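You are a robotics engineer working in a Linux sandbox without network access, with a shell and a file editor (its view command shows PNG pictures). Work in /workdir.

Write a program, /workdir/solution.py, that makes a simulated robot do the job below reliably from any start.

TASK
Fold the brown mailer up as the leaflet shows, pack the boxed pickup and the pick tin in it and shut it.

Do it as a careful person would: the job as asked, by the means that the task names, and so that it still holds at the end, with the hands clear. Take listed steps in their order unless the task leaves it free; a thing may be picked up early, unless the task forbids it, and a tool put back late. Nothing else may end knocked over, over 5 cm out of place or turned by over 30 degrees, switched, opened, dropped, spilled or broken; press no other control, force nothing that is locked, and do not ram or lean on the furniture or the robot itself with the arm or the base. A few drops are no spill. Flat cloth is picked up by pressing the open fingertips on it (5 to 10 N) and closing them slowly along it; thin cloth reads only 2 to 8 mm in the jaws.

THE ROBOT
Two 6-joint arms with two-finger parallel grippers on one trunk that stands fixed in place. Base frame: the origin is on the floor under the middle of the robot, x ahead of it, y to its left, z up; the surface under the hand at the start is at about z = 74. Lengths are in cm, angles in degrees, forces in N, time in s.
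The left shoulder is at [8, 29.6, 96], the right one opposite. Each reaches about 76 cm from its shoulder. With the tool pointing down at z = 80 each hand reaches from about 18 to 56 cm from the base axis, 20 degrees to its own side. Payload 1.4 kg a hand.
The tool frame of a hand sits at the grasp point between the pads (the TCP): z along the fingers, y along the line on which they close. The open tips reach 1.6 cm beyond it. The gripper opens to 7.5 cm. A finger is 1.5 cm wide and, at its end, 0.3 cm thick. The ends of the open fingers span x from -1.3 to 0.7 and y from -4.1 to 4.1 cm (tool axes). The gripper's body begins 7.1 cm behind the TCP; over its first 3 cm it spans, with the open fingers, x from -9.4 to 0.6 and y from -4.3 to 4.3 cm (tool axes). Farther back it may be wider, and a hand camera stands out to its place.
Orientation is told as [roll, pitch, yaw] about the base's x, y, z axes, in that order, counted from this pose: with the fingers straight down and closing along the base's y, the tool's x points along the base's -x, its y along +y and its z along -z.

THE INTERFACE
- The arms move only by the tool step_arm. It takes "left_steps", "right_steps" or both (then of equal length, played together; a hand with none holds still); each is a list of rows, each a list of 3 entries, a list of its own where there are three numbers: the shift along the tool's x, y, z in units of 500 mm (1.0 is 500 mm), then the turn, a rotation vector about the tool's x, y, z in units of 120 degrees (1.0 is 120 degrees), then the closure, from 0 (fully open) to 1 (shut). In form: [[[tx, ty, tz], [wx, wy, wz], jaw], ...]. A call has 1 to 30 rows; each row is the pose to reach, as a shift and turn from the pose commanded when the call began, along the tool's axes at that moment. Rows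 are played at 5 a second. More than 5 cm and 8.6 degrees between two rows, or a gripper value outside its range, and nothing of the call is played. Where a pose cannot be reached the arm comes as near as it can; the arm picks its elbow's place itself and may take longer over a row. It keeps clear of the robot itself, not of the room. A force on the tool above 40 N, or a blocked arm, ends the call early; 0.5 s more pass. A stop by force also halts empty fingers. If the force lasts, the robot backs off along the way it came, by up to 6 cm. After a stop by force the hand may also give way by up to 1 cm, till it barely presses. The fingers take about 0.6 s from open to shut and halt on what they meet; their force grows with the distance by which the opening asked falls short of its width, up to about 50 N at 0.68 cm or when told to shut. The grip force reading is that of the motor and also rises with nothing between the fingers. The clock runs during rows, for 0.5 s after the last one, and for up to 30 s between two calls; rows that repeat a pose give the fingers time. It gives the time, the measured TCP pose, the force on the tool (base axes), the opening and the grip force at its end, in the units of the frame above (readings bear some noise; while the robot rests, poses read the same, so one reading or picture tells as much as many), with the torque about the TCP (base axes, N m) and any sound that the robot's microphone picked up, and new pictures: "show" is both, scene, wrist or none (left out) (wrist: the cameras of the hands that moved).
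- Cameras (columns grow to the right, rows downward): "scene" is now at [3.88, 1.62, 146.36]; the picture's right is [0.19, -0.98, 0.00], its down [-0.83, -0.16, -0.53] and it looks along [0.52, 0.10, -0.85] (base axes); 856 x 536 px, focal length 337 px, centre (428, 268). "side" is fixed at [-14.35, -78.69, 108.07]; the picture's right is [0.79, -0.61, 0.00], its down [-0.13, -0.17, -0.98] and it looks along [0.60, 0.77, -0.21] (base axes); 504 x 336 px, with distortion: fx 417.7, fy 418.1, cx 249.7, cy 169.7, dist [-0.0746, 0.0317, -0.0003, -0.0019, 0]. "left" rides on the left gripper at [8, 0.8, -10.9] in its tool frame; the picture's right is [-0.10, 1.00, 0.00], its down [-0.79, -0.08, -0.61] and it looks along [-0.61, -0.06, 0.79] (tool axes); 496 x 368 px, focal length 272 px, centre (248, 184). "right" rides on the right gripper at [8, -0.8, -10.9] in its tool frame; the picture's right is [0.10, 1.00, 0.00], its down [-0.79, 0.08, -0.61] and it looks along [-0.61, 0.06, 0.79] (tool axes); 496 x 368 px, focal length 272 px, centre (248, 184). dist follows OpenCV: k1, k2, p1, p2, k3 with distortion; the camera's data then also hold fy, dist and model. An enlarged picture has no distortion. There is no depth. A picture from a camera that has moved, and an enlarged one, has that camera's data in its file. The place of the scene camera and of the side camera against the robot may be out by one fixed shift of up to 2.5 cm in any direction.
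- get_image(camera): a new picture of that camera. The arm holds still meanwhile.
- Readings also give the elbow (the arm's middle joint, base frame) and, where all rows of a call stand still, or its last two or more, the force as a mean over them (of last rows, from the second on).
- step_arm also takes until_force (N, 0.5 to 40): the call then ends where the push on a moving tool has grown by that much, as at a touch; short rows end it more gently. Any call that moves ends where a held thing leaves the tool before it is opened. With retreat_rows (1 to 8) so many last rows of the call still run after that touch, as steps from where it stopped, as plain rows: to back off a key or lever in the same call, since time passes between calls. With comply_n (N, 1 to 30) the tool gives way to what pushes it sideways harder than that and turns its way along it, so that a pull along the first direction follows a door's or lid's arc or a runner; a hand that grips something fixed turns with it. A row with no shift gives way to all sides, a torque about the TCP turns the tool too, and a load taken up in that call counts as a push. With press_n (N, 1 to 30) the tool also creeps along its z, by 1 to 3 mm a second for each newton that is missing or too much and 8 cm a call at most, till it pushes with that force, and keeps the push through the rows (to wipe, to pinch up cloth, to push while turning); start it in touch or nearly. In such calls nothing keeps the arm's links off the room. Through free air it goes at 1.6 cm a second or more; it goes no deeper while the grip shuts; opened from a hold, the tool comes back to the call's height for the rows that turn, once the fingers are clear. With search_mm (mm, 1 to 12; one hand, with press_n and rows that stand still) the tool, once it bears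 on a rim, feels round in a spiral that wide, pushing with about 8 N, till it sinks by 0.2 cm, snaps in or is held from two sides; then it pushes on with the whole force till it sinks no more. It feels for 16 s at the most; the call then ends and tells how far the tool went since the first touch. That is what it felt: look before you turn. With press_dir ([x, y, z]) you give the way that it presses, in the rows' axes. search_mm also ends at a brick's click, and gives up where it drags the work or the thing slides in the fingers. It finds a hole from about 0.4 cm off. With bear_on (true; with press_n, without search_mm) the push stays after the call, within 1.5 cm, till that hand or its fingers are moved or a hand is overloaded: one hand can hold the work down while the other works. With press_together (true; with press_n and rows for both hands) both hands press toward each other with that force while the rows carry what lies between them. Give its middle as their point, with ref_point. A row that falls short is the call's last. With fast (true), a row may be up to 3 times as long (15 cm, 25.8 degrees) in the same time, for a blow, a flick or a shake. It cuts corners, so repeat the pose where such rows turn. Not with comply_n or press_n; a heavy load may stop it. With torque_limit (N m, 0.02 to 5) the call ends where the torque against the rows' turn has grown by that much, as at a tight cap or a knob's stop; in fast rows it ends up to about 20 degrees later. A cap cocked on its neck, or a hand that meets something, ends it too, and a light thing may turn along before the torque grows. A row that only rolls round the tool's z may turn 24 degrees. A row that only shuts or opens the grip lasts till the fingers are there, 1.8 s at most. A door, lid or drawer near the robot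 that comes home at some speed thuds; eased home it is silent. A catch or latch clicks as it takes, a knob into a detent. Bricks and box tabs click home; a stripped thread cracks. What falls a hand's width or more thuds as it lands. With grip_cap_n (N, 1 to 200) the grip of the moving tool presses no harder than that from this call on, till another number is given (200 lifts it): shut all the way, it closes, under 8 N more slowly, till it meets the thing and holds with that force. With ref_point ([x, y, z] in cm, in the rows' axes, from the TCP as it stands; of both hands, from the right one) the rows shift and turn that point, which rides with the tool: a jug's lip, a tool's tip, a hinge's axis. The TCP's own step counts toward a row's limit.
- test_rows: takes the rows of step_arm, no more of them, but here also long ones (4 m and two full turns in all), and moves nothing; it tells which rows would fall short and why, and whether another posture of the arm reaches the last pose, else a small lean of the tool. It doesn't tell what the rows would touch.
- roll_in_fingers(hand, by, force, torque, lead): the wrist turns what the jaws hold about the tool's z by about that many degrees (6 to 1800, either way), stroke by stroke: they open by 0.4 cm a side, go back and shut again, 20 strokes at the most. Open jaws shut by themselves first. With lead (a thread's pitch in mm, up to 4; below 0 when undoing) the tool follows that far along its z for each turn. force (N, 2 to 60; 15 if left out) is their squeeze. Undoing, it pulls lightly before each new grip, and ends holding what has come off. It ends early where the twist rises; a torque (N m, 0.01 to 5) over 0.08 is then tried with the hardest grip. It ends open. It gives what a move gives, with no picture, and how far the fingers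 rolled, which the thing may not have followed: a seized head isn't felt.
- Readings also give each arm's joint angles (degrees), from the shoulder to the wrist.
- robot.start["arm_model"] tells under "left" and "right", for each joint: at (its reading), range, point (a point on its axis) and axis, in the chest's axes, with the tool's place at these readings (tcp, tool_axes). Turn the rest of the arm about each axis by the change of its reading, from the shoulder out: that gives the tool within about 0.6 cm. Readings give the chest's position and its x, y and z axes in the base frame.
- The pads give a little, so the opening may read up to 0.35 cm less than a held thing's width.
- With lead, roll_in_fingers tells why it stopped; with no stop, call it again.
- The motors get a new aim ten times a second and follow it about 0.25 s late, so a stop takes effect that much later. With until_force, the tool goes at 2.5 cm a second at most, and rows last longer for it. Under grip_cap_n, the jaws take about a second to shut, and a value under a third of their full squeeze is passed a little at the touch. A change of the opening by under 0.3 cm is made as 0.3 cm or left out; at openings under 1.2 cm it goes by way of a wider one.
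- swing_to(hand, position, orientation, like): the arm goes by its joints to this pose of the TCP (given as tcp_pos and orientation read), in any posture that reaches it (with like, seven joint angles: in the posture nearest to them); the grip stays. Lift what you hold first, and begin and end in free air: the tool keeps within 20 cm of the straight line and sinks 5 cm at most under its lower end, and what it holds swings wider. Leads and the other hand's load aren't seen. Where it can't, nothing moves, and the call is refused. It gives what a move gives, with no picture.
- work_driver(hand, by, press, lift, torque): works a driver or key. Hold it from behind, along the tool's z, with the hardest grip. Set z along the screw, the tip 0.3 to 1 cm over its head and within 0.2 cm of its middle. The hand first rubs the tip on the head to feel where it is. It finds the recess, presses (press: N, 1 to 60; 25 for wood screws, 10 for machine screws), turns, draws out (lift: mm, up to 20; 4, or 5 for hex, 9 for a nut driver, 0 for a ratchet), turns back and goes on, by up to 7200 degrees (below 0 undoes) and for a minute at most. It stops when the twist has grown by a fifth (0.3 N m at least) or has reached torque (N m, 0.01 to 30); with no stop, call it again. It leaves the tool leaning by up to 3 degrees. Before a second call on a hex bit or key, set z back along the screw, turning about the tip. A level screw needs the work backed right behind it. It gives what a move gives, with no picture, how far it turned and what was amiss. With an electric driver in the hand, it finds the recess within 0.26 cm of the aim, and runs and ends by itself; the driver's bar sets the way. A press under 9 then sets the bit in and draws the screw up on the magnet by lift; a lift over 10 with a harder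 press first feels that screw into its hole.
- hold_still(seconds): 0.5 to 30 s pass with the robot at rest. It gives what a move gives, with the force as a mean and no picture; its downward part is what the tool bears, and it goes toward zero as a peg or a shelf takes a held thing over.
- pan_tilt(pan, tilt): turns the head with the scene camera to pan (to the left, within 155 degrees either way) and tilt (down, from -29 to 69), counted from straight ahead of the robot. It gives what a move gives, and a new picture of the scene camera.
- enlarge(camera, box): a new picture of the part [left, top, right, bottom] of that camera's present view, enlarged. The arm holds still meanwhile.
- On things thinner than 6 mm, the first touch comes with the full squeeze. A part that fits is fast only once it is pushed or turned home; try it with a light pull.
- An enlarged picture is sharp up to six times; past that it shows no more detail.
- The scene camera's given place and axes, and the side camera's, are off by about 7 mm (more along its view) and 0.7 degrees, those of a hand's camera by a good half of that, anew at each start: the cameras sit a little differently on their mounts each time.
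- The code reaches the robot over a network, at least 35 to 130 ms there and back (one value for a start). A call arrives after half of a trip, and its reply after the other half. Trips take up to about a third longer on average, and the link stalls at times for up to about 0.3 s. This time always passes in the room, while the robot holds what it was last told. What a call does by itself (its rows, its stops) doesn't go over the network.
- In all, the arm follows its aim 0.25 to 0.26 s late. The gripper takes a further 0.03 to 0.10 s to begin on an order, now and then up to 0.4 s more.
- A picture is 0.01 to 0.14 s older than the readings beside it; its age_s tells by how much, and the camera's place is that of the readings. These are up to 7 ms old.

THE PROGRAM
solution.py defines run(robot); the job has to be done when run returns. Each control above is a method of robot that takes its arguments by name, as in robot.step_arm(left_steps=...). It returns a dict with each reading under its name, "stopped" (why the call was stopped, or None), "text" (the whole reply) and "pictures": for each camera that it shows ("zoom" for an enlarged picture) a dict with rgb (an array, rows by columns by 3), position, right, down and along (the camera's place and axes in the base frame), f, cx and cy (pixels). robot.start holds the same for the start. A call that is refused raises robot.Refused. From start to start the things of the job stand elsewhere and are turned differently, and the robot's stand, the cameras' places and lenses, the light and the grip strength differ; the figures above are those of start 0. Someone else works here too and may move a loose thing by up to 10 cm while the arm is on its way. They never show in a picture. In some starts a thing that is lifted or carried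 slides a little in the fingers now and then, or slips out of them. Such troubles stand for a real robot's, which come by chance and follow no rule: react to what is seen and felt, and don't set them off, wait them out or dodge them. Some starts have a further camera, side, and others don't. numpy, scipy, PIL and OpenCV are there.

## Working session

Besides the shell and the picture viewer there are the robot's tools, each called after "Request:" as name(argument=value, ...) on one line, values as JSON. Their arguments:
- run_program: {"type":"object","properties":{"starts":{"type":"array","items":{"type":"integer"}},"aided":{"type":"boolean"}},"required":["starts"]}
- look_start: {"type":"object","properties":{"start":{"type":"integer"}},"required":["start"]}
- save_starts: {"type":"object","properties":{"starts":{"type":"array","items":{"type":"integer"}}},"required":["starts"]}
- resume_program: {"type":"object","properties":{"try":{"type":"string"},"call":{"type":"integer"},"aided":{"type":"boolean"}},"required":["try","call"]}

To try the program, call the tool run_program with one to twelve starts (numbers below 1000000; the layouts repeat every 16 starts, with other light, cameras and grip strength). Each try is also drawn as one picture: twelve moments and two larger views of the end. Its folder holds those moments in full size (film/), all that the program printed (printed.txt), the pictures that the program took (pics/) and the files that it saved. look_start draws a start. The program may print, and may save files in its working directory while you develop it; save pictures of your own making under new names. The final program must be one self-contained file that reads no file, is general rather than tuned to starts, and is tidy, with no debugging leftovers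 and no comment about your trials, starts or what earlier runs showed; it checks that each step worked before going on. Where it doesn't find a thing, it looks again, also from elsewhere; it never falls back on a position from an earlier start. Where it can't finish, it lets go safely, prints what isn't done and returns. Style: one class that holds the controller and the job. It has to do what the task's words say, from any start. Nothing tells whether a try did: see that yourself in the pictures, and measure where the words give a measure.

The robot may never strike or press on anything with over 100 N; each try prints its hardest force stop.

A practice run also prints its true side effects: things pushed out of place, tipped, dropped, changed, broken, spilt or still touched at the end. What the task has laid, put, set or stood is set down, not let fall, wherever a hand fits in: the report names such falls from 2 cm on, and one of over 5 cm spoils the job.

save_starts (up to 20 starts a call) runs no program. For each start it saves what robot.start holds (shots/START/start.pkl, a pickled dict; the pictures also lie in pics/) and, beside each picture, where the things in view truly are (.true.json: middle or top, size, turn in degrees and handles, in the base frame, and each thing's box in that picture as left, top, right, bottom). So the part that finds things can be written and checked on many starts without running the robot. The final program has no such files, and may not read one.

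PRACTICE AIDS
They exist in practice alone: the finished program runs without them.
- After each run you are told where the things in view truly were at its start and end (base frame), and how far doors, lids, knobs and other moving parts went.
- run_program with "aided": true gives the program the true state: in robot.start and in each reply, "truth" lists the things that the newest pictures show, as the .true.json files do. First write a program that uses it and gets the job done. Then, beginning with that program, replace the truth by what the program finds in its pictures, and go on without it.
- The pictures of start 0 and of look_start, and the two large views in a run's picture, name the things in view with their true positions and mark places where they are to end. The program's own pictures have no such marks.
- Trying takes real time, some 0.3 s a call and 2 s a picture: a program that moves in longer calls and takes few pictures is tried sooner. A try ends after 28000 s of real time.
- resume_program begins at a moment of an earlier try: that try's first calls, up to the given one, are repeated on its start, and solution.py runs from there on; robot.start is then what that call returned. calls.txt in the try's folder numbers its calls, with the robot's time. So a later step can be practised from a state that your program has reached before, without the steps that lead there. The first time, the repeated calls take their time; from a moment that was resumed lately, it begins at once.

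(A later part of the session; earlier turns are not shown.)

```bash
cd /workdir; cat src/00_head.py src/10_motion.py
```

```text
"""Fold the brown mailer, pack the boxed pickup and the pick tin in it, and shut it.

Lengths are in cm and angles in degrees. The mailer's frame has its origin on the table under the
middle of the floor panel, X to the right, Y toward the lid and Z up.
"""
from collections import namedtuple

import cv2
import numpy as np
from scipy.spatial.transform import Rotation

RIGHT, LEFT = 1, -1
NAME = {RIGHT: 'right', LEFT: 'left'}
TABLE = 74.0
UP = np.array([0.0, 0.0, 1.0])
FINGERS_DOWN = np.diag([-1.0, 1.0, -1.0])
TIP = np.array([0.1, 0.0, 1.6])
CAMERA = np.array([8.0, 0.0, -12.5])  # from the fingertips
DECK_EDGE = 16.0  # of the robot's own body
OPEN = 7.5
CARD = 0.3

# A waypoint of the fingertips: speed is in cm a row, force is what they are to push with there.
Way = namedtuple('Way', 'point axes gap speed force', defaults=(0.0, 3.0, (0, 0, 0)))


def vec(*values):
    return np.array(values, float)


def unit(v):
    return v / (np.linalg.norm(v, axis=-1, keepdims=True) + 1e-12)


def turn(v):
    return cv2.Rodrigues(np.radians(np.asarray(v, float)))[0]


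def turn_of(matrix):
    return np.degrees(Rotation.from_matrix(matrix).as_rotvec())


def sin(a):
    return np.sin(np.radians(a))


def cos(a):
    return np.cos(np.radians(a))


def atan2(y, x):
    return np.degrees(np.arctan2(y, x))


def wrap(a):
    return (a + 180) % 360 - 180


def tool(fin=90, back=0, side=0):
    """Fingers down with their broad part toward the heading fin; the wrist then leans away from
    that heading by back, and to the right of it by side."""
    return turn([0, 0, fin]) @ turn([side, 0, 0]) @ turn([0, -back, 0]) @ FINGERS_DOWN


def grip(hand, fin=90, back=0, side=0):
    """tool() as told for the right hand, mirrored for the left one."""
    return tool(fin, back, side) if hand == RIGHT else tool(180 - fin, back, -side)


SQUARE = turn([0, 0, -90])  # the mailer's axes when its lid points away from the robot

# The arm: base turn, upper arm, forearm and wrist link (from the vertical), wrist swing and roll.
UPPER_ARM, FOREARM, WRIST_LINK = 26.4, 25.23, 7.38
WRIST_TO_TCP = vec(4.34, 0, 16.67)
STIFFNESS = vec(250, 300, 220, 15, 14, 9)  # N m a radian
JOINT_STEPS = np.eye(6) + np.pad(np.triu(np.ones((3, 3)), 1), (1, 2))  # how each motor changes those angles


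def shoulder(hand):
    return vec(6, -30 * hand, 96)


def joints_of(hand, position, axes):
    """The joint angles for a TCP pose, and how many degrees they keep from the nearest limit."""
    wrist = position - axes @ WRIST_TO_TCP - shoulder(hand)
    heading = atan2(wrist[1], wrist[0])
    local = turn([0, 0, -heading]) @ axes
    link = atan2(local[0, 2], local[2, 2]) % 360
    swing = -np.degrees(np.arcsin(np.clip(local[1, 2], -1, 1)))
    roll = atan2(local[1, 0], local[1, 1])
    out = np.hypot(wrist[0], wrist[1]) - 2 - WRIST_LINK * sin(link)
    up = wrist[2] - WRIST_LINK * cos(link)
    bend = (out ** 2 + up ** 2 - UPPER_ARM ** 2 - FOREARM ** 2) / (2 * UPPER_ARM * FOREARM)
    elbow = np.degrees(np.arccos(np.clip(bend, -1, 1)))
    upper = atan2(out, up) - atan2(FOREARM * sin(elbow), UPPER_ARM + FOREARM * cos(elbow))
    slack = min(elbow - 12 - 100 * max(bend - 1, 0), 161 - elbow, 88 - abs(link - upper - elbow - 13.75),
                88 - abs(swing), 118 - abs(roll), upper + 88)
    return vec(heading, upper, upper + elbow, link, swing, roll), slack


def pose_of(hand, q):
    out = 2 + UPPER_ARM * sin(q[1]) + FOREARM * sin(q[2]) + WRIST_LINK * sin(q[3])
    up = UPPER_ARM * cos(q[1]) + FOREARM * cos(q[2]) + WRIST_LINK * cos(q[3])
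    axes = turn([0, 0, q[0]]) @ turn([0, q[3], 0]) @ turn([q[4], 0, 0]) @ turn([0, 0, q[5]])
    return shoulder(hand) + vec(out * cos(q[0]), out * sin(q[0]), up) + axes @ WRIST_TO_TCP, axes


def turned_by(hand, position, axes, change):
    """A TCP pose after the motors have turned by change."""
    q, _ = joints_of(hand, position, axes)
    before, after = pose_of(hand, q), pose_of(hand, q + change @ JOINT_STEPS)
    return position + after[0] - before[0], after[1] @ before[1].T @ axes


def pushing(hand, position, axes, force):
    """The command that makes the soft joints push with force when the hand is held at this pose."""
    if not np.any(force):
        return position, axes
    nudged = [turned_by(hand, position, axes, step) for step in np.degrees(1e-4) * np.eye(6)]
    torques = np.array([p - position + (a - axes) @ TIP for p, a in nudged]) / 1e-4 @ force / 100
    return turned_by(hand, position, axes, np.degrees(torques / STIFFNESS))


def easiest(hand, points, options):
    """The first of these tool axes that leaves the arm room at all points, or else the roomiest."""
    def room(axes):
        return min(min(joints_of(hand, point - axes @ TIP, axes)[1], 5 * ((point + axes @ CAMERA)[0] - DECK_EDGE))
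                   for point in points)

    return max(options, key=lambda axes: min(room(axes), 15))


def clearance(axes, gap):
    """How far the lowest corner of the fingertips lies below their middle."""
    return 0.6 * abs(axes[2, 0]) + (gap / 2 + 0.3) * abs(axes[2, 1])


def blank_panels():
    """The flat blank: for each panel its parent, a point of its crease, the way that it extends
    from there, and its convex outline, which begins and ends on the crease."""
    def both_halves(points):
        return points + [(-x, y) for x, y in reversed(points)]

    panels = {
        'floor': (None, (0, 0), (0, 1), both_halves([(9.33, -5.64), (9.33, 5.64)])),
        'front': ('floor', (0, -5.64), (0, -1), both_halves([(9, -5.64), (9, -12.45)])),
        'back': ('floor', (0, 5.64), (0, 1), both_halves([(9, 5.64), (9, 12.54)])),
        'lid': ('back', (0, 12.54), (0, 1), both_halves([(8.2, 12.54), (8.2, 23.53)])),
        'tuck': ('lid', (0, 23.53), (0, 1), both_halves(
            [(7.7, 23.53), (7.7, 27.65), (7.5, 28.5), (7.1, 29.1), (6.5, 29.5), (5.7, 29.65)]))}
    ear = [(9, 5.8), (14.05, 5.8), (14.05, 10.7), (11.6, 12.03), (9, 12.24)]
    wing = [(8.2, 12.7), (10.2, 13.3), (11.4, 14.1), (12.2, 14.9), (14.05, 17.3), (14.05, 20.6), (8.2, 22.8)]
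    for s in (RIGHT, LEFT):
        for name, parent, outline in (
                ('front ear', 'front', [(x, -y) for x, y in ear]),
                ('back ear', 'back', ear),
                ('wing', 'lid', wing),
                ('outer', 'floor', [(9.33, -5.72), (16.23, -5.72), (16.23, 5.72), (9.33, 5.72)]),
                ('top', ('outer', s), [(16.23, -5.28), (16.92, -5.28), (16.92, 5.28), (16.23, 5.28)]),
                ('inner', ('top', s), [(16.92, -5.28), (23.58, -5.02), (23.58, 5.02), (16.92, 5.28)])):
            panels[name, s] = (parent, (s * outline[0][0], 0), (s, 0), [(s * x, y) for x, y in outline])
    return panels


def outline_samples(panels, step=0.45):
    """Points along the panels' edges: the panel, the point and the edge's outward normal."""
    owners, points, normals = [], [], []
    for index, (name, (_, _, _, outline)) in enumerate(panels.items()):
        corners = np.array(outline, float)
        for a, b in zip(corners, np.roll(corners, -1, 0)):
            normal = unit(vec(b[1] - a[1], a[0] - b[0]))
            normal *= np.sign(normal @ (a - corners.mean(0)))
            count = max(1, int(np.linalg.norm(b - a) / step))
            for share in (np.arange(count) + 0.5) / count:
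                x, y = a + (b - a) * share
                on_notch = y < -12.4 and abs(x) < 1.3
                on_tab = abs(x) > 23.5 and 1.8 < abs(y) < 4.1
                if not (on_notch or on_tab):
                    owners.append(index)
                    points.append((x, y, 0))
                    normals.append((*normal, 0))
    return np.array(owners), np.array(points), np.array(normals)


PANELS = blank_panels()
MIDDLE = vec(0, 4.6, 0)  # of the smallest circle round the flat blank
INDEX = {name: i for i, name in enumerate(PANELS)}
PARENT = [INDEX.get(panel[0]) for panel in PANELS.values()]
CREASE = np.array([(*panel[1], 0) for panel in PANELS.values()], float)
CREASE_AXIS = np.cross([(*panel[2], 0) for panel in PANELS.values()], UP)
OUTLINE = [np.array([(x, y, 0) for x, y in panel[3]], float) for panel in PANELS.values()]
EDGE_OWNER, EDGE_POINT, EDGE_NORMAL = outline_samples(PANELS)
CARRIED_BY = np.eye(len(PANELS), dtype=bool)
for _child, _parent in enumerate(PARENT[1:], 1):
    CARRIED_BY[_child] |= CARRIED_BY[_parent]


def shape_of(blank):
    """Each panel's rotation and shift from flat coordinates, for blank = (x, y, yaw, creases...)."""
    turns, shifts = [turn([0, 0, blank[2]])], [vec(blank[0], blank[1], TABLE + CARD / 2)]
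    for i, parent in enumerate(PARENT[1:], 1):
        turns.append(turns[parent] @ turn(CREASE_AXIS[i] * blank[2 + i]))
        shifts.append(shifts[parent] + (turns[parent] - turns[i]) @ CREASE[i])
    return np.array(turns), np.array(shifts)


def panel_hits(shape, eye, points):
    """For rays from eye through points: the nearest panel met, and where (1 is at the point)."""
    nearest, panel = np.full(len(points), np.inf), np.full(len(points), -1)
    for i, (axes, shift) in enumerate(zip(*shape)):
        start, rays = (eye - shift) @ axes, (points - eye) @ axes
        reach = -start[2] / np.where(np.abs(rays[:, 2]) < 1e-9, 1e-9, rays[:, 2])
        hit = start[:2] + reach[:, None] * rays[:, :2]
        corners = OUTLINE[i][:, :2]
        along = np.roll(corners, -1, 0) - corners
        cross = along[:, 0] * (hit[:, 1:] - corners[:, 1]) - along[:, 1] * (hit[:, :1] - corners[:, 0])
        better = ((cross > 0).all(1) | (cross < 0).all(1)) & (reach > 0) & (reach < nearest)
        nearest[better], panel[better] = reach[better], i
    return panel, nearest


def project(view, points):
    local = (np.asarray(points, float) - view['eye']) @ view['axes']
    return view['centre'] + view['f'] * local[..., :2] / np.maximum(local[..., 2:], 0.1)


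def unproject(view, pixels, height):
    """Where the rays through pixels meet the level that lies height over the table."""
    flat = (np.asarray(pixels, float) - view['centre']) / view['f']
    rays = np.concatenate([flat, np.ones_like(flat[..., :1])], -1) @ view['axes'].T
    return view['eye'] + rays * (TABLE + height - view['eye'][2]) / np.minimum(rays[..., 2:], -1e-3)


def sample(image, pixels):
    pixels = np.clip(pixels - 0.5, -9, 9999).astype(np.float32)
    return cv2.remap(image, pixels[..., 0], pixels[..., 1], cv2.INTER_LINEAR,
                     borderMode=cv2.BORDER_CONSTANT, borderValue=(np.nan,) * 4)


# The estimate: each arm's errors (joint zeros, their slopes, its stand, its camera's mount), the
# scene camera's error, and the blank's place and crease angles.
ARM_SPREAD = np.r_[0.7, 1.5, 1.5, 4, 2.5, 3.5, [0.4] * 6, 0.9, 0.9, 0.9, 0.6, 0.8, 0.5, [0.5] * 3, [0.45] * 3]
ARM = {RIGHT: slice(0, 24), LEFT: slice(24, 48)}
SCENE = slice(48, 54)
BLANK = slice(54, 56 + len(PANELS))
WORK_MIDDLE = vec(36, 0, 80)


def true_pose(hand, position, axes, errors):
    """Where a hand truly is when it reads this pose: its joints' zeros are off and its wrist sags."""
    q, _ = joints_of(hand, position, axes)
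    middle = vec(45 * hand, 45, 140, 170, 0, 0)
    change = errors[:6] + errors[6:12] * np.radians(q - middle)
    change[3] += 0.5 * sin(q[3])
    change[4] += 0.3 * sin(q[4]) * cos(q[3])
    position, axes = turned_by(hand, position, axes, change)
    stand = turn(errors[15:18])
    return WORK_MIDDLE + stand @ (position - WORK_MIDDLE) + errors[12:15], stand @ axes


class MailerJob:
    """The controller and the job."""

    def __init__(self, robot):
        self.robot = robot
        self.reading = dict(robot.start)
        self.command = {hand: self.read_pose(hand) for hand in NAME}
        self.gap = {hand: self.reading[NAME[hand] + '_width'] for hand in NAME}
        spread = np.r_[ARM_SPREAD, ARM_SPREAD, [1.5] * 3, [0.7] * 3, 5, 5, 10, [0.2] * (len(PANELS) - 1)]
        self.state, self.doubt = np.zeros(len(spread)), np.diag(spread ** 2)
        self.scene = robot.start['pictures']['scene']

    # ------------------------------------------------------------------ moving

    def call(self, control, **arguments):
        reply = getattr(self.robot, control)(**arguments)
        self.reading.update(reply)
        return reply

    def read_pose(self, hand):
        angles = self.reading[NAME[hand] + '_orientation']
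        axes = Rotation.from_euler('xyz', angles, degrees=True).as_matrix() @ FINGERS_DOWN
        return vec(*self.reading[NAME[hand] + '_tcp_pos']), axes

    def width(self, hand):
        return self.reading[NAME[hand] + '_width']

    def frame(self):
        x, y, yaw = self.state[BLANK][:3]
        return vec(x, y, TABLE), turn([0, 0, yaw])

    def true_tip(self, hand):
        position, axes = true_pose(hand, *self.read_pose(hand), self.state[ARM[hand]])
        return position + axes @ TIP

    def tip(self, hand):
        """The point between a hand's fingertips and the tool's axes, in the mailer's frame."""
        position, axes = true_pose(hand, *self.read_pose(hand), self.state[ARM[hand]])
        origin, frame = self.frame()
        return (position + axes @ TIP - origin) @ frame, frame.T @ axes

    def at(self, point, axes, gap=0.0, speed=3.0, force=(0, 0, 0)):
        """A waypoint that is told in the mailer's frame."""
        origin, frame = self.frame()
        return Way(origin + frame @ point, frame @ axes, gap, speed, frame @ force)

    def aim(self, hand, point, axes):
        """The pose to command so that the fingertips truly come to point."""
        wanted = point - axes @ TIP
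        position, turned = wanted, axes
        for _ in range(4):
            got, got_axes = true_pose(hand, position, turned, self.state[ARM[hand]])
            position, turned = position + wanted - got, axes @ got_axes.T @ turned
        return position, turned

    def rows_to(self, hand, waypoints):
        rows, (position, axes), gap = [], self.command[hand], self.gap[hand]
        for point, new_axes, new_gap, speed, force in waypoints:
            new_position, new_axes = pushing(hand, *self.aim(hand, point, new_axes), force)
            start, end = position + axes @ TIP, new_position + new_axes @ TIP
            twist = turn_of(axes.T @ new_axes)
            count = int(max(np.linalg.norm(end - start) / speed, np.linalg.norm(twist) / min(8, 3 + 2 * speed))) + 1
            for share in np.arange(1, count + 1) / count:
                between = axes @ turn(twist * share)
                rows.append((start + (end - start) * share - between @ TIP, between, gap + (new_gap - gap) * share))
            position, axes, gap = new_position, new_axes, new_gap
        return rows

    def move(self, paths, **options):
        """Play each hand's waypoints, both hands at once. False if the robot stopped on the way."""
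        rows = {hand: self.rows_to(hand, waypoints) for hand, waypoints in paths.items()}
        count = max(map(len, rows.values()))
        for first in range(0, count, 30):
            steps, ends = {}, {}
            for hand, path in rows.items():
                part = (path + path[-1:] * (count - len(path)))[first:first + 30]
                position, axes = self.command[hand]
                steps[NAME[hand] + '_steps'] = [
                    [((p - position) @ axes / 50).tolist(), (turn_of(axes.T @ a) / 120).tolist(),
                     float(np.clip(1 - gap / OPEN, 0, 1))] for p, a, gap in part]
                ends[hand] = part[-1]
            reply = self.call('step_arm', **steps, **options)
            for hand, (position, axes, gap) in ends.items():
                self.command[hand], self.gap[hand] = (position, axes), gap
            if reply['stopped'] or 'out of reach' in reply['text']:
                for hand in NAME if reply['stopped'] else rows:
                    self.command[hand] = self.read_pose(hand)
                return False
        return True

    def go(self, hand, *waypoints, **options):
        return self.move({hand: waypoints}, **options)

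    def wait(self, seconds):
        while seconds > 0:
            self.call('hold_still', seconds=float(np.clip(seconds, 0.5, 30)))
            seconds -= 30
```

```bash
cd /workdir; cat src/20_fit.py src/30_setup.py src/40_fold.py
```

```text
    # ------------------------------------------------------------------ seeing

    def view_of(self, picture, hand=None):
        """A picture with its camera as told; hand names the arm that carries the camera."""
        logs = np.log(cv2.GaussianBlur(picture['rgb'].astype(np.float32) + 6, (0, 0), 0.7))
        told = vec(*picture['position']), np.stack([picture[k] for k in ('right', 'down', 'along')], 1)
        view = {'rgb': picture['rgb'], 'logs': logs, 'f': picture['f'], 'centre': vec(picture['cx'], picture['cy']),
                'told': told, 'hand': hand, 'read': hand and self.read_pose(hand)}
        view['eye'], view['axes'] = self.camera_of(view, self.state)
        return view

    @staticmethod
    def camera_of(view, state):
        eye, axes = view['told']
        if view['hand'] is None:
            return eye + state[SCENE][:3], turn(state[SCENE][3:]) @ axes
        errors, (position, tool_axes) = state[ARM[view['hand']]], view['read']
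        true_position, true_axes = true_pose(view['hand'], position, tool_axes, errors)
        return (true_position + true_axes @ ((eye - position) @ tool_axes + errors[18:21]),
                true_axes @ turn(errors[21:24]) @ tool_axes.T @ axes)

    def wrist_view(self, hand):
        return self.view_of(self.call('get_image', camera=NAME[hand])['pictures'][NAME[hand]], hand)

    def scene_view(self, points=None):
        """The scene camera's picture, enlarged round points if there are any."""
        if points is None:
            self.scene = self.call('get_image', camera='scene')['pictures']['scene']
            return self.view_of(self.scene)
        pixels = project(self.view_of(self.scene), points)
        size = vec(*self.scene['rgb'].shape[1::-1])
        half = size / 2 * np.clip((np.ptp(pixels, axis=0) / size).max() * 1.15, 1 / 6, 1)
        middle = np.clip((pixels.min(0) + pixels.max(0)) / 2, half, size - half)
        box = [int(v) for v in np.r_[middle - half, middle + half]]
        return self.view_of(self.call('enlarge', camera='scene', box=box)['pictures']['zoom'])

    def corners(self):
        return np.vstack([outline @ axes.T + shift for outline, axes, shift in zip(OUTLINE, *shape_of(self.state[BLANK]))])

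    @staticmethod
    def visible_edges(view, shape):
        """The edge points that a view should show: panel, point, pixel, outward normal in the picture,
        and whether more card lies beyond them."""
        turns, shifts = shape[0][EDGE_OWNER], shape[1][EDGE_OWNER]
        points = np.einsum('nij,nj->ni', turns, EDGE_POINT) + shifts
        outward, faces = np.einsum('nij,nj->ni', turns, EDGE_NORMAL), turns[:, :, 2]
        distance = np.linalg.norm(points - view['eye'], axis=1)
        sight = unit(points - view['eye'])
        across = unit(np.cross(sight, np.cross(faces, outward)))
        across *= np.sign((across * outward).sum(1))[:, None]
        points = points + faces * np.sign((across * faces).sum(1))[:, None] * CARD / 2
        pixels = project(view, points)
        normals = unit(project(view, points + 0.01 * across) - pixels)
        along = unit(project(view, points + 0.01 * np.cross(faces, outward)) - pixels)
        normals = unit(normals - along * (normals * along).sum(1)[:, None])
        inside, _ = panel_hits(shape, view['eye'], points - 0.45 * across)
        beyond, reach = panel_hits(shape, view['eye'], points + 0.3 * across)
        behind = (reach - 1) * distance
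        parallel = np.abs((shape[0][beyond, :, 2] * faces).sum(1)) > 0.9
        hidden = (beyond >= 0) & ((behind < -0.6) | (parallel & (behind < 1.0)))
        size = view['rgb'].shape[1::-1]
        keep = ((inside == EDGE_OWNER) & ~hidden & ((pixels > 2) & (pixels < vec(*size) - 2)).all(1)
                & ((points - view['eye']) @ view['axes'][:, 2] > 3))
        return EDGE_OWNER[keep], points[keep], pixels[keep], normals[keep], beyond[keep] >= 0

    @staticmethod
    def edge_strength(view, pixels, normals, on_card, reach):
        """How much the picture looks like a card's edge at offsets along each normal."""
        offsets = np.arange(-reach - 4, reach + 4.1, 0.5)
        strip = sample(view['logs'], pixels[:, None] + offsets[None, :, None] * normals[:, None])
        blue, brown, light = strip[..., 2], strip[..., 0] - strip[..., 2], strip[..., 0]
        lit = (light[:, :-16] > 4.25) & (light[:, 16:] > 4.25)
        on_table = np.where(brown[:, :-16] - brown[:, 16:] > 0.22, blue[:, 10:-6] - blue[:, 6:-10], 0)
        shaded = np.where(np.minimum(brown[:, :-16], brown[:, 16:]) > 0.45, np.abs(light[:, 10:-6] - light[:, 6:-10]), 0)
        return offsets[8:-8], np.nan_to_num(np.where(on_card[:, None], shaded, on_table) * lit)

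    def edge_equations(self, view, blank, reach):
        """For each edge point found: its miss in pixels, and the miss's derivatives by the camera's
        shift and turn and by the blank's numbers. Also which points were to be seen and found."""
        shape = shape_of(blank)
        owners, points, pixels, normals, on_card = self.visible_edges(view, shape)
        if not len(owners):
            return np.zeros(0), np.zeros((0, 6 + len(blank))), on_card, on_card
        offsets, strength = self.edge_strength(view, pixels, normals, on_card, reach)
        best = (strength * np.exp(-0.5 * (offsets / reach) ** 2)).argmax(1)
        rows, peak = np.arange(len(best)), np.clip(best, 1, len(offsets) - 2)
        before, top, after = strength[rows, peak - 1], strength[rows, peak], strength[rows, peak + 1]
        found = (best == peak) & (top > np.where(on_card, 0.07, 0.1))
        miss = offsets[peak] + 0.25 * np.clip((before - after) / np.minimum(before - 2 * top + after, -1e-6), -2, 2)
        local = (points - view['eye']) @ view['axes']
        slope = np.c_[normals, -(normals * local[:, :2]).sum(1) / local[:, 2]] * view['f'] / local[:, 2:] @ view['axes'].T
        hinges = np.einsum('nij,nj->ni', shape[0], CREASE) + shape[1]
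        axes = np.einsum('nij,nj->ni', shape[0], CREASE_AXIS)
        axes[0] = UP
        by_angle = (np.cross(points[:, None] - hinges, slope[:, None]) * axes).sum(2) * CARRIED_BY[owners]
        by_camera = np.c_[-slope, -np.radians(np.cross(points - view['eye'], slope))]
        return miss[found], np.c_[by_camera, slope[:, :2], np.radians(by_angle)][found], on_card, found

    def fit(self, view, reaches=(12, 8, 5, 3, 3)):
        """Fit the blank's edges to a view and, if they match, update the whole estimate by it.
        Returns the share of the edges against the table that matched."""
        eye, axes = self.camera_of(view, self.state)
        blank = self.state[BLANK].copy()
        link = np.zeros((6 + len(blank), len(self.state)))
        link[6:, BLANK] = np.eye(len(blank))
        for i in range(len(self.state))[ARM.get(view['hand'], SCENE)]:
            nudged = self.camera_of(view, self.state + 0.01 * (np.arange(len(self.state)) == i))
            link[:6, i] = np.r_[nudged[0] - eye, turn_of(nudged[1] @ axes.T)] / 0.01
        play = np.r_[[0.12] * 3, [0.25] * 3] if view['hand'] else np.full(6, 0.02)
        prior = link @ self.doubt @ link.T + np.diag(np.r_[play, np.full(len(blank), 0.02)] ** 2)
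        prior_weight, change = np.linalg.inv(prior), np.zeros(len(prior))
        for reach in reaches:
            view['eye'], view['axes'] = eye + change[:3], turn(change[3:6]) @ axes
            miss, slopes, on_card, found = self.edge_equations(view, blank + change[6:], reach)
            noise = max(reach / 6, 0.6) * np.where(on_card[found], 2.5, 1)
            step = np.zeros_like(change)
            for _ in range(4):
                weights = 0.15 / (noise ** 2 + (miss - slopes @ step) ** 2)
                weight = prior_weight + slopes.T @ (weights[:, None] * slopes)
                step = np.linalg.solve(weight, slopes.T @ (weights * miss) - prior_weight @ change)
            change += step
        view['eye'], view['axes'] = eye + change[:3], turn(change[3:6]) @ axes
        matched = (~on_card[found] & (np.abs(miss - slopes @ step) < 1.5)).sum()
        share = matched / max((~on_card).sum(), 1)
        view['surprise'] = change @ prior_weight @ change
        if matched < 30 or share < 0.2 or view['surprise'] > 90:
            view['eye'], view['axes'] = eye, axes
            return 0.0
        gain = self.doubt @ link.T @ prior_weight
        self.state += gain @ change
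        self.doubt -= gain @ (prior - np.linalg.inv(weight)) @ gain.T
        return share

    def loosen(self, entries, spreads):
        """Forget what was known of these entries of the estimate, beyond their values."""
        self.doubt[entries, :] = self.doubt[:, entries] = 0
        self.doubt[entries, entries] = np.square(spreads)

    def fit_fingertips(self, view):
        """Learn a camera's mount from where its open fingertips lie in a view."""
        hand, entries = view['hand'], np.arange(len(self.state))[ARM[view['hand']]][18:]
        position, axes = view['read']
        eye, camera = (view['told'][0] - position) @ axes, axes.T @ view['told'][1]
        tips = vec([0.5, -self.width(hand) / 2 - 0.15, 1.63], [0.5, self.width(hand) / 2 + 0.15, 1.63])

        def expected(mount):
            return project(dict(view, eye=eye + mount[:3], axes=turn(mount[3:]) @ camera), tips).ravel()

        seen = []
        for u, v in expected(np.zeros(6)).reshape(2, 2).astype(int):
            patch = view['rgb'][v - 28:v + 28, u - 28:u + 28].max(2).astype(np.float32)
            patch = cv2.resize(patch, None, fx=4, fy=4, interpolation=cv2.INTER_CUBIC)
            dark, light = np.percentile(patch, [3, 70])
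            labels = cv2.connectedComponents((patch < 0.6 * dark + 0.4 * light).astype(np.uint8))[1]
            rows, columns = np.where(labels == np.bincount(labels[-1][labels[-1] > 0], minlength=2).argmax())
            if light < 100 or not len(rows) or rows.min() < 4 or np.ptp(columns[rows < rows.min() + 8]) > 32:
                return False
            seen += [(columns[rows < rows.min() + 8].mean() + 0.5) / 4 + u - 28, rows.min() / 4 + v - 28]
        miss = seen - expected(self.state[entries])
        link = np.zeros((4, len(self.state)))
        link[:, entries] = np.stack([expected(self.state[entries] + step) - expected(self.state[entries])
                                     for step in 0.01 * np.eye(6)], 1) / 0.01
        weight = np.linalg.inv(link @ self.doubt @ link.T + 0.7 ** 2 * np.eye(4))
        if miss @ weight @ miss > 25:
            return False
        gain = self.doubt @ link.T @ weight
        self.state += gain @ miss
        self.doubt -= gain @ link @ self.doubt
        return True

    # ------------------------------------------------------------------ getting ready

    def park(self, *hands):
        """Raise the hands and take them to the sides, out of the scene camera's way."""
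        paths = {}
        for hand in hands or NAME:
            position, axes = true_pose(hand, *self.read_pose(hand), self.state[ARM[hand]])
            tip = position + axes @ TIP
            paths[hand] = [Way(vec(tip[0], tip[1], max(tip[2], TABLE + 15)), axes, self.gap[hand], 4.5),
                           Way(vec(31, -38 * hand, TABLE + 19), SQUARE @ grip(hand, 100, 0, 10), self.gap[hand], 4.5)]
        self.move(paths)

    def calibrate(self, poses):
        """Look at the flat blank from these tool poses, to learn how the hands are off."""
        for (ahead, aside, height), *orientation in poses:
            middle = vec(*np.clip(self.state[BLANK][:2], (34, -7), (40, 7)), TABLE)
            self.move({hand: [Way(middle + (ahead, -aside * hand, height), SQUARE @ grip(hand, *orientation), OPEN, 4.5)]
                       for hand in NAME})
            for hand in NAME:
                view = self.wrist_view(hand)
                self.fit_fingertips(view)
                self.fit(view, (40, 40, 25, 15, 8, 4, 3, 3))

    def slide_blank(self, goal):
        """One stroke toward goal = (x, y, yaw), with a fingertip of each hand pressed on the card."""
        origin, frame = self.frame()
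        yaw = self.state[BLANK][2]
        middle = origin + frame @ MIDDLE
        twist = np.clip(wrap(goal[2] - yaw), -50, 50)
        shift = vec(*goal[:2], TABLE) + turn([0, 0, goal[2]]) @ MIDDLE - middle
        tracks = {hand: [middle + shift * share + turn([0, 0, twist * (share - 0.5)]) @ vec(0, -8 * hand, 0)
                         for share in np.linspace(0, 1, int(max(np.linalg.norm(shift), abs(twist) / 7)) + 3)] for hand in NAME}
        axes = {hand: easiest(hand, tracks[hand], [SQUARE @ grip(hand, 90, back, side) for back in (10, 0, 20, 30)
                                                   for side in (20, 30, 40)]) for hand in NAME}
        low = {hand: UP * (CARD + clearance(axes[hand], 0) - 0.25) for hand in NAME}
        self.move({hand: [Way(tracks[hand][0] + low[hand] + UP * height, axes[hand], 0, speed, -force * UP)
                          for height, speed, force in ((10, 4.5, 0), (1.5, 3, 0), (0, 0.7, 0), (0, 0.7, 7))] for hand in NAME})
        began = {hand: self.true_tip(hand) for hand in NAME}
        self.move({hand: [Way(after + low[hand], axes[hand], 0, 2, 4 * unit(after - before) - 7 * UP)
                          for before, after in zip(tracks[hand], tracks[hand][1:])] for hand in NAME})
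        ended = {hand: self.true_tip(hand) for hand in NAME}
        self.move({hand: [Way(ended[hand] + UP * height, axes[hand], 0, speed)
                          for height, speed in ((0, 1), (1.5, 0.7), (10, 4))] for hand in NAME})
        twist = wrap(atan2(*(ended[LEFT] - ended[RIGHT])[1::-1]) - atan2(*(began[LEFT] - began[RIGHT])[1::-1]))
        origin = (ended[LEFT] + ended[RIGHT]) / 2 + turn([0, 0, twist]) @ (origin - (began[LEFT] + began[RIGHT]) / 2)
        self.state[BLANK][:3] = origin[0], origin[1], wrap(yaw + twist)

    # ------------------------------------------------------------------ folding

    def angle(self, panel):
        return self.state[BLANK][2 + INDEX[panel]]

    def place_of(self, panel, angles=()):
        """A panel's rotation and shift in the mailer's frame, with some creases set anew."""
        blank = np.r_[0, 0, 0, self.state[BLANK][3:]]
        for name, value in dict(angles).items():
            blank[2 + INDEX[name]] = value
        turns, shifts = shape_of(blank)
        return turns[INDEX[panel]], shifts[INDEX[panel]] - TABLE * UP

    def hold_down(self, hand, spot, axes, gap=0.0, force=16, height=11):
        touch = vec(*spot, CARD + clearance(axes, gap) - 0.2)
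        self.go(hand, self.at((*spot, height), axes, gap, 4.5), self.at(touch + 1.5 * UP, axes, gap),
                self.at(touch, axes, gap, 0.7), self.at(touch, axes, gap, 0.5, -force * UP))

    def lift_off(self, hand, height=11):
        point, axes = self.tip(hand)
        return [self.at(point + UP * 1.5, axes, self.gap[hand], 1), self.at((*point[:2], max(height, point[2] + 2)), axes, self.gap[hand])]

    def by_flap(self, flap, reach, height, side, speed, inward=0, down=0):
        """A waypoint for the shut fingers' leading corner, reach outward of a flap's crease."""
        crease, outward, lean = flap
        axes = lean(side)
        return self.at(crease + (reach + 0.3) * outward + (height + clearance(axes, 0)) * UP, axes, 0, speed,
                       -inward * outward - down * UP)

    def pry_up(self, hand, flap, length, force=9, last=40):
        """Push on a flat flap's edge and raise it by friction, so that its crease sets a little."""
        self.go(hand, self.by_flap(flap, length + 0.9, 1.5, -3, 3), self.by_flap(flap, length + 0.9, -0.1, -3, 0.5, 0, 5),
                self.by_flap(flap, length - 0.4, -0.15, -3, 0.5, force, 4))
        path = [self.by_flap(flap, (length - 0.4) * cos(angle), (length - 0.4) * sin(angle), -3, 0.5,
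                             force * cos(angle), force * sin(angle) - 3) for angle in range(10, last + 1, 10)]
        self.follow(hand, path + path[-1:] * 3)
        self.go(hand, self.by_flap(flap, length + 1.5, length * sin(last), 10, 1))

    def push_over(self, hand, flap, length, last=150):
        """Go under a flap's raised edge and push it round its crease to last degrees."""
        path = [self.by_flap(flap, length + 1.2, 1.5, 40, 2), self.by_flap(flap, length + 1.0, 0.1, 40, 0.7)]
        for angle in [2, *range(10, last + 1, 10)]:
            radius = length - 1.5
            path.append(self.by_flap(flap, radius * cos(angle), radius * sin(angle), np.interp(angle, (0, 30, 90, 140), (40, 50, 50, 35)), 1))
        self.follow(hand, path)
        return path

    def follow(self, hand, path):
        self.go(hand, *path)

    def riding(self, panel, point, axes, angles):
        """The pose in the mailer's frame of something that is fixed to a panel, told in flat coordinates."""
        turned, shift = self.place_of(panel, angles)
        return turned @ point + shift, turned @ axes
```

```bash
cd /workdir; cat dev/harness.py dev/geo.py dev/g1.py dev/e8.py dev/mk dev/l dev/sub.py dev/e5.py
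```

```text
import pickle, glob, time
np.set_printoptions(precision=2, suppress=True, linewidth=170)
_log = open('log.txt', 'w'); _print = print
def print(*a): _print(*a, file=_log, flush=True)
TRUE = {'front': 'front wall', 'back': 'back wall', 'lid': 'lid', 'tuck': 'tuck flap'}
for _s in NAME:
    for _k, _v in (('front ear', 'front ear'), ('back ear', 'back ear'), ('wing', 'lid wing'), ('outer', 'outer wall'), ('top', 'wall top'), ('inner', 'inner wall')):
        TRUE[_k, _s] = NAME[_s] + ' ' + _v
def short(n): return n if isinstance(n, str) else 'RL'[n[1] < 0] + ''.join(w[0] for w in n[0].split())
class Dev(MailerJob):
    def __init__(s, robot):
        s.T = {}; s.calls = 0; s.nrec = 0; s.fresh = set()
        if 'scene' not in (robot.start.get('pictures') or {}):
            robot.start['pictures'] = {'scene': None}
        super().__init__(robot); s.take(robot.start)
    def take(s, r):
        for t in r.get('truth') or []: s.T[t['name']] = t; s.fresh.add(t['name'])
    def call(s, control, **k):
        r = super().call(control, **k); s.calls += 1; s.take(r)
        if r.get('stopped'): print('STOP', s.calls, r['stopped'])
        if r.get('sound') or 'click' in r['text'] or 'thud' in r['text']: print('SOUND', s.calls, r.get('sound') or [l for l in r['text'].split('\n') if 'click' in l or 'thud' in l])
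        if 'short' in r['text'] and control == 'step_arm': print('SHORT', s.calls, '|'.join(l[:12] + l[l.find('('):][:130] for l in r['text'].split('\n') if 'short' in l))
        return r
    def rows_to(s, hand, w):
        rows = super().rows_to(hand, w); sl = [joints_of(hand, p, a) for p, a, g in rows]; q, m = min(sl, key=lambda x: x[1])
        if m < 0: print('IK', s.calls, NAME[hand], 'slack %.0f' % m, q.round())
        return rows
    def ckpt(s, tag):
        print('CKPT', tag, 'call', s.calls, 't=%.0f' % s.reading['clock'])
        pickle.dump({k: v for k, v in s.__dict__.items() if k != 'robot'}, open('ck_%s.pkl' % tag, 'wb'))
    def restore(s, run, tag):
        rd = s.reading; s.__dict__.update(pickle.load(open(glob.glob('/workdir/runs/%s*/ck_%s.pkl' % (run, tag))[0], 'rb'))); s.reading.update(rd)
    def true_angles(s): return {n: s.T['brown mailer ' + v]['now'] for n, v in TRUE.items() if 'brown mailer ' + v in s.T}
    def tell(s, tag=''):
        m = s.T['brown mailer']
        print('%-10s t=%.0f' % (tag, s.reading['clock']), m['centre'], m['yaw'], m['tilt'],
              ' '.join('%s%s=%.0f' % (short(n), '' if 'brown mailer ' + TRUE[n] in s.fresh else '?', a) for n, a in s.true_angles().items() if abs(a) > .7))
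    def peek(s, tag='', hands=()):
        s.fresh = set(); v = s.scene_view(s.frame()[0] + vec([-14, -24, 0], [26, 24, 0], [0, 0, 18])); s.tell(tag)
        for h in hands: s.hand(h)
        return v
    def hand(s, h, tag=''):
        p, R = s.tip(h); rp, rR = s.read_pose(h); cp, cR = s.command[h]; F = s.frame()[1]
        print('   ', tag, NAME[h], 'tip', p, 'lag', (rp + rR @ TIP - cp - cR @ TIP) @ F, 'rot', (turn_of(rR @ cR.T) @ F).round(1), 'F', (vec(*s.reading[NAME[h] + '_wrist_force']) @ F).round(1), 'w', s.width(h))
    def record(s, tag, views):
        s.nrec += 1
        pickle.dump(dict(tag=tag, state=s.state.copy(), doubt=s.doubt.copy(), T=dict(s.T), angles=s.true_angles(),
                         views=[dict(v, logs=None, rgb=cv2.imencode('.png', v['rgb'])[1]) for v in views]), open('rec_%02d.pkl' % s.nrec, 'wb'))
    def sync(s, tag='', refit=True):
        s.fresh = set(); views = [s.scene_view(s.corners())] + [s.wrist_view(h) for h in NAME]
        for n, a in s.true_angles().items(): s.state[56 + INDEX[n]] = a
        s.record(tag, views); m = s.T['brown mailer']
        if refit:
            s.state[54:57] = s.true_place(); s.loosen(np.arange(54, 57), [.5, .5, 1.5]); s.loosen(np.arange(57, len(s.state)), np.full(17, .5)[:len(s.state) - 57])
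            print('    fit', ['%.2f' % s.fit(v) for v in views])
        s.tell(tag)
    def true_place(s):
        m = s.T['brown mailer']; return vec(*m['centre'][:2], m['yaw']) + getattr(s, 'bias', 0)
    def note_bias(s):
        s.bias = 0; s.bias = s.state[54:57] - s.true_place(); print('bias', s.bias)
    def fit_place(s):
        s.loosen(np.arange(54, 57), [.5, .5, 1.5]); return s.fit(s.scene_view(s.corners()))
    def trace(s, hand, path, names, every=1):
        F = s.frame()[1]
        for i in range(0, len(path), every):
            s.go(hand, *path[i:i + every]); s.scene_view(s.corners()); rp, rR = s.read_pose(hand); cp, cR = s.command[hand]; a = s.true_angles()
            print('    %2d' % i, 'tip', s.tip(hand)[0].round(1), 'lag', ((rp + rR @ TIP - cp - cR @ TIP) @ F).round(1), 'F', (vec(*s.reading[NAME[hand] + '_wrist_force']) @ F).round(),
                  ' '.join('%s=%.0f' % (short(n), a.get(n, -999)) for n in names), s.T['brown mailer']['centre'][:2], s.T['brown mailer']['yaw'], s.T['brown mailer']['tilt'])
exec(open('/workdir/src/00_head.py').read())
from scipy.spatial import cKDTree
np.set_printoptions(precision=1, suppress=True, linewidth=170)
def short(n): return n if isinstance(n, str) else 'RL'[n[1] < 0] + ''.join(w[0] for w in n[0].split())
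def hand_points(hand, gap):
    """tool-frame points (from the TIP) with radii and part names"""
    P=[]
    for h in np.arange(0,8.8,.5):
        lo=np.interp(h,(0,1,3,5,6.5,8.7),(-.5,-1.4,-3.5,-6.5,-10,-9.4)); t=np.interp(h,(0,7.5),(.3,2.3))
        for x in np.linspace(lo,.7,int((.7-lo)/.6)+2):
            for s in (1,-1):
                for y in (gap/2,min(gap/2+t,4.3)): P.append((x-.1,s*y,-h,0,0 if h<1.6 else 1))
    for h in (8.7,9.7,10.7,11.7):
        for x in np.linspace(-9.4,.6,11):
            for y in np.linspace(-4.3,4.3,9): P.append((x,y,-h,0,2))
    for h in np.arange(13,19,1.5): P.append((-4.34,0,-h,3.6,3))
    for s in np.linspace(0,1,6): P.append((-1+9*s,-.8*hand*s,-15+2.5*s,.6,4))
    P.append((8,-.8*hand,-12.5,2.1,4))
    return np.array(P)
PART=['tip','finger','body','wrist','camera','arm']
def world(hand, place, point, axes, gap):
    o,F=vec(place[0],place[1],TABLE),turn([0,0,place[2]]); tip=o+F@point; A=F@axes
    H=hand_points(hand,gap); pts=tip+H[:,:3]@A.T; q,slack=joints_of(hand,tip-A@TIP,A)
    d=vec(cos(q[0]),sin(q[0]),0); L=lambda a:d*sin(a)+UP*cos(a)
    e=shoulder(hand)+2*d+UPPER_ARM*L(q[1]); w=e+FOREARM*L(q[2]); w2=w+WRIST_LINK*L(q[3])
    arm=np.vstack([np.linspace(e,w,9),np.linspace(w,w2,3)])
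    return np.vstack([pts,arm]),np.r_[H[:,3],[3.3]*12],np.r_[H[:,4],[5]*12].astype(int),q,slack
def blank_of(place, angles):
    b=np.r_[place,np.zeros(len(PANELS)-1)]
    for n,a in angles.items(): b[2+INDEX[n]]=a
    return b
def place_of(panel, angles):
    t,s=shape_of(blank_of((0,0,0),angles)); return t[INDEX[panel]],s[INDEX[panel]]-TABLE*UP
def riding(panel,point,axes,angles):
    t,s=place_of(panel,angles); return t@point+s,t@axes
def panel_dist(i,shape,pts):
    l=(pts-shape[1][i])@shape[0][i]; c=OUTLINE[i][:,:2]; a=np.roll(c,-1,0)-c
    rel=l[:,None,:2]-c; cr=a[:,0]*rel[...,1]-a[:,1]*rel[...,0]; ins=(cr>0).all(1)|(cr<0).all(1)
    t=np.clip((rel*a).sum(2)/(a*a).sum(1),0,1); dd=np.linalg.norm(rel-t[...,None]*a,axis=2).min(1)
    return np.hypot(np.where(ins,0,dd),l[:,2])-.15
def check(place, angles, hands, skip=(), lim=1.5):
    """hands: {hand:(point,axes,gap)}; returns list of (clearance, what) under lim"""
    out=[]; shape=shape_of(blank_of(place,angles)); W={h:world(h,place,*v) for h,v in hands.items()}
    for h,(p,r,part,q,slack) in W.items():
        n='RL'[h<0]
        out.append((slack/5,n+':ik%s'%q.round().astype(int)))
        m=part>1; d=p[m,2]-TABLE-r[m]; out.append((d.min()-.5,n+':table/'+PART[part[m][d.argmin()]]))
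        e=np.maximum(np.c_[p[:,0]-15,np.abs(p[:,1])-39,p[:,2]-90],0); d=np.linalg.norm(e,axis=1)-r; out.append((d.min(),n+':deck/'+PART[part[d.argmin()]]))
        for i,name in enumerate(PANELS):
            if (h,name) in skip: m=part>1
            else: m=part>=0
            if abs(shape[0][i][2,2]-1)<1e-3 and shape[1][i][2]<TABLE+.2: continue
            d=panel_dist(i,shape,p[m])-r[m]; out.append((d.min(),n+':'+short(name)+'/'+PART[part[m][d.argmin()]]))
    if len(W)==2:
        a,b=W[RIGHT],W[LEFT]; d=np.linalg.norm(a[0][:,None]-b[0],axis=2)-a[1][:,None]-b[1]; i,j=np.unravel_index(d.argmin(),d.shape)
        out.append((d.min()-1,'hands:'+PART[a[2][i]]+'/'+PART[b[2][j]]))
    return sorted(o for o in out if o[0]<lim)
def show(o): return ' '.join('%s=%.1f'%(w,c) for c,w in o)
exec(open('/workdir/dev/geo.py').read())
import itertools
h=RIGHT; I=np.interp
def sweep(t):
    r=I(t,(60,110),(13,6)); return vec(I(t,(0,8,25,70),(12.5,12,9,5)),5.64+r*cos(t)+.5*sin(t),r*sin(t)+.4*abs(cos(t))*(1 if t<1 or t>90 else -1)),grip(h,90,I(t,(0,30,90,140),(5,-10,-10,0)),I(t,(0,12,60,110),(50,65,65,40))),0
skip=[(h,('wing',h)),(h,'lid'),(h,'back')]
for x,last,hold in ((28,110,(vec(3,-1,.4),grip(-h,180,25,-15),0)),(33,110,(vec(3,-1,.4),grip(-h,180,25,-15),0)),(37,140,(vec(0,-5,.5),grip(-h,180,15,-35),0)),(43,140,(vec(0,-5,.5),grip(-h,180,15,-35),0))):
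    print(x)
    for t in ((0,10,25,50,80,110) if x<35 else (55,80,110,125,140)):
        print('  ',t,show(check((x,0,-90),{'back':t,('wing',h):I(t,(0,60,90),(40,25,12))},{h:sweep(t),-h:hold},skip,2)))
res=[]
for X,Y,fin,back,side in itertools.product((0,),(-5.2,),(180,200,220),(0,15,30,40),(-25,-32,-40,-48)):
    o=check((37,0,-90),{'back':140,('wing',h):12},{h:sweep(140),-h:(vec(X,Y,.5),grip(-h,fin,back,side),0)},skip,lim=99); o=[k for k in o if k[1][0]!='R']
    res.append((o[0],X,Y,fin,back,side,show(o[1:3])))
for r in sorted(res,reverse=True)[:5]: print('%.1f'%r[0][0],r[0][1],r[1:])
def run(robot):
    d=Dev(robot); d.restore('015','slid')
    for h in (LEFT,RIGHT):
        d.hold_down(-h,(.5*h,18.5),grip(-h,90,25,15)); d.fit_place(); d.peek('hold',(-h,))
        flap=(vec(8.2*h,18.7,0),vec(h,0,0),lambda sd:grip(h,90,15,sd))
        d.go(h,d.by_flap(flap,7,9,0,4.5))
        for f in (9,11,11):
            d.pry_up(h,flap,5.85,f); d.peek('pried'); d.fit_place()
            if d.true_angles()['wing',h]>7: break
        path=d.push_over(h,flap,5.85,150)
        d.wait(10); d.go(h,*path[-2:-11:-1])
        d.go(h,d.by_flap(flap,6,5,30,2))
        d.move({k:d.lift_off(k) for k in NAME}); d.park(); d.sync('wing')
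    d.ckpt('wings')
    if d.angle(('wing',h))<60: return
    h=RIGHT; W=('wing',h)
    d.hold_down(-h,(1*h,-.5),grip(-h,180,20,-25),force=18); d.hand(-h,'hold'); d.sync('held')
    phi=d.angle(W); R=turn(-CREASE_AXIS[INDEX[W]]*90)@grip(h,90,5,0); P=vec(h*(8.2+2.6),17.8,0)
    def on(out,gap,sp,a={}): return d.at(*d.riding(W,P-R[:,2]*out,R,a),gap,sp)
    d.go(h,on(7,3.5,4.5),on(0,3.5,1.5)); d.go(h,on(0,0,1),grip_cap_n=30); d.wait(.5); d.peek('pinched',(h,))
    def st(wall,ab): return {W:np.interp(wall,(30,120),(phi,60)),'back':wall,'lid':ab-wall}
    for wall,ab in ((15,15),(30,30),(45,42),(60,45),(80,45),(100,45),(120,45),(135,45),(148,45)):
        d.go(h,on(0,0,1,st(wall,ab))); d.peek('W%d'%wall,(h,-h) if wall in (30,80,148) else ())
    d.wait(10)
    d.go(h,*[on(0,0,1,{W:60+20*s,'back':145-70*s,'lid':-100+55*s}) for s in np.linspace(0,1,8)[1:]]); d.peek('back',(h,-h))
    a={W:80,'back':75,'lid':-45}
    d.go(h,on(0,4,1,a)); d.go(h,on(7,4,2,a)); d.peek('free')
    d.move({k:d.lift_off(k) for k in NAME}); d.park(); d.sync('W'); d.ckpt('W')
#!/bin/bash
cd /workdir; cat src/[0-8]*.py dev/harness.py dev/$1.py > solution.py; python3 -m py_compile solution.py
#!/bin/bash
cd /workdir; d=$(ls -d runs/* | sort -t/ -k2 -n | tail -${1:-1}); for x in $d; do echo "== $x"; cat $x/log.txt $x/printed.txt 2>/dev/null | cut -c1-220; done
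def sub(f,a,b):
    f=f if '/' in f else __import__('glob').glob('/workdir/src/'+f+'*')[0]
    s=open(f).read(); assert s.count(a)==1,(f,a,s.count(a)); open(f,'w').write(s.replace(a,b))
CAL=[((2,17,12),90,0,0),((2,15,11),90,20,45),((-2,15,11),130,35,0),((-5,14,12),175,30,0),((6,16,9),90,15,10),((0,14,13),90,50,10),((-2,15,12),170,25,-40)]
def run(robot):
    d=Dev(robot); d.park(); d.call('pan_tilt',pan=0,tilt=62); d.scene_view()
    d.state[54:57]=d.true_place()
    print(d.fit(d.scene_view(d.corners()),(40,40,25,15,8,4,3,3)))
    d.calibrate(CAL); d.park(); d.note_bias(); d.sync('start')
    d.slide_blank(RIGHT,vec(30,0,-90)); d.park(); d.sync('slid'); d.ckpt('slid')
    for h in (RIGHT,LEFT):
        d.hold_down(-h,(-3*h,18),grip(-h,90,15,35)); d.hand(-h,'hold')
        path=d.push_flap_over(h,(8.2*h,19),(h,0),5.85,lambda sd:grip(h,90,15,sd)); d.peek('over',(h,-h))
        for t in ((0,10,20,30,60) if h==RIGHT else (10,)):
            d.wait(t); d.go(h,*path[-2:-9:-1]); d.peek('rest+%d'%t); d.go(h,*path[-8:])
        d.go(h,*path[-2:-9:-1])
        d.move({k:d.lift_off(k) for k in NAME}); d.park(); d.sync('wing')
    d.ckpt('wings')
```

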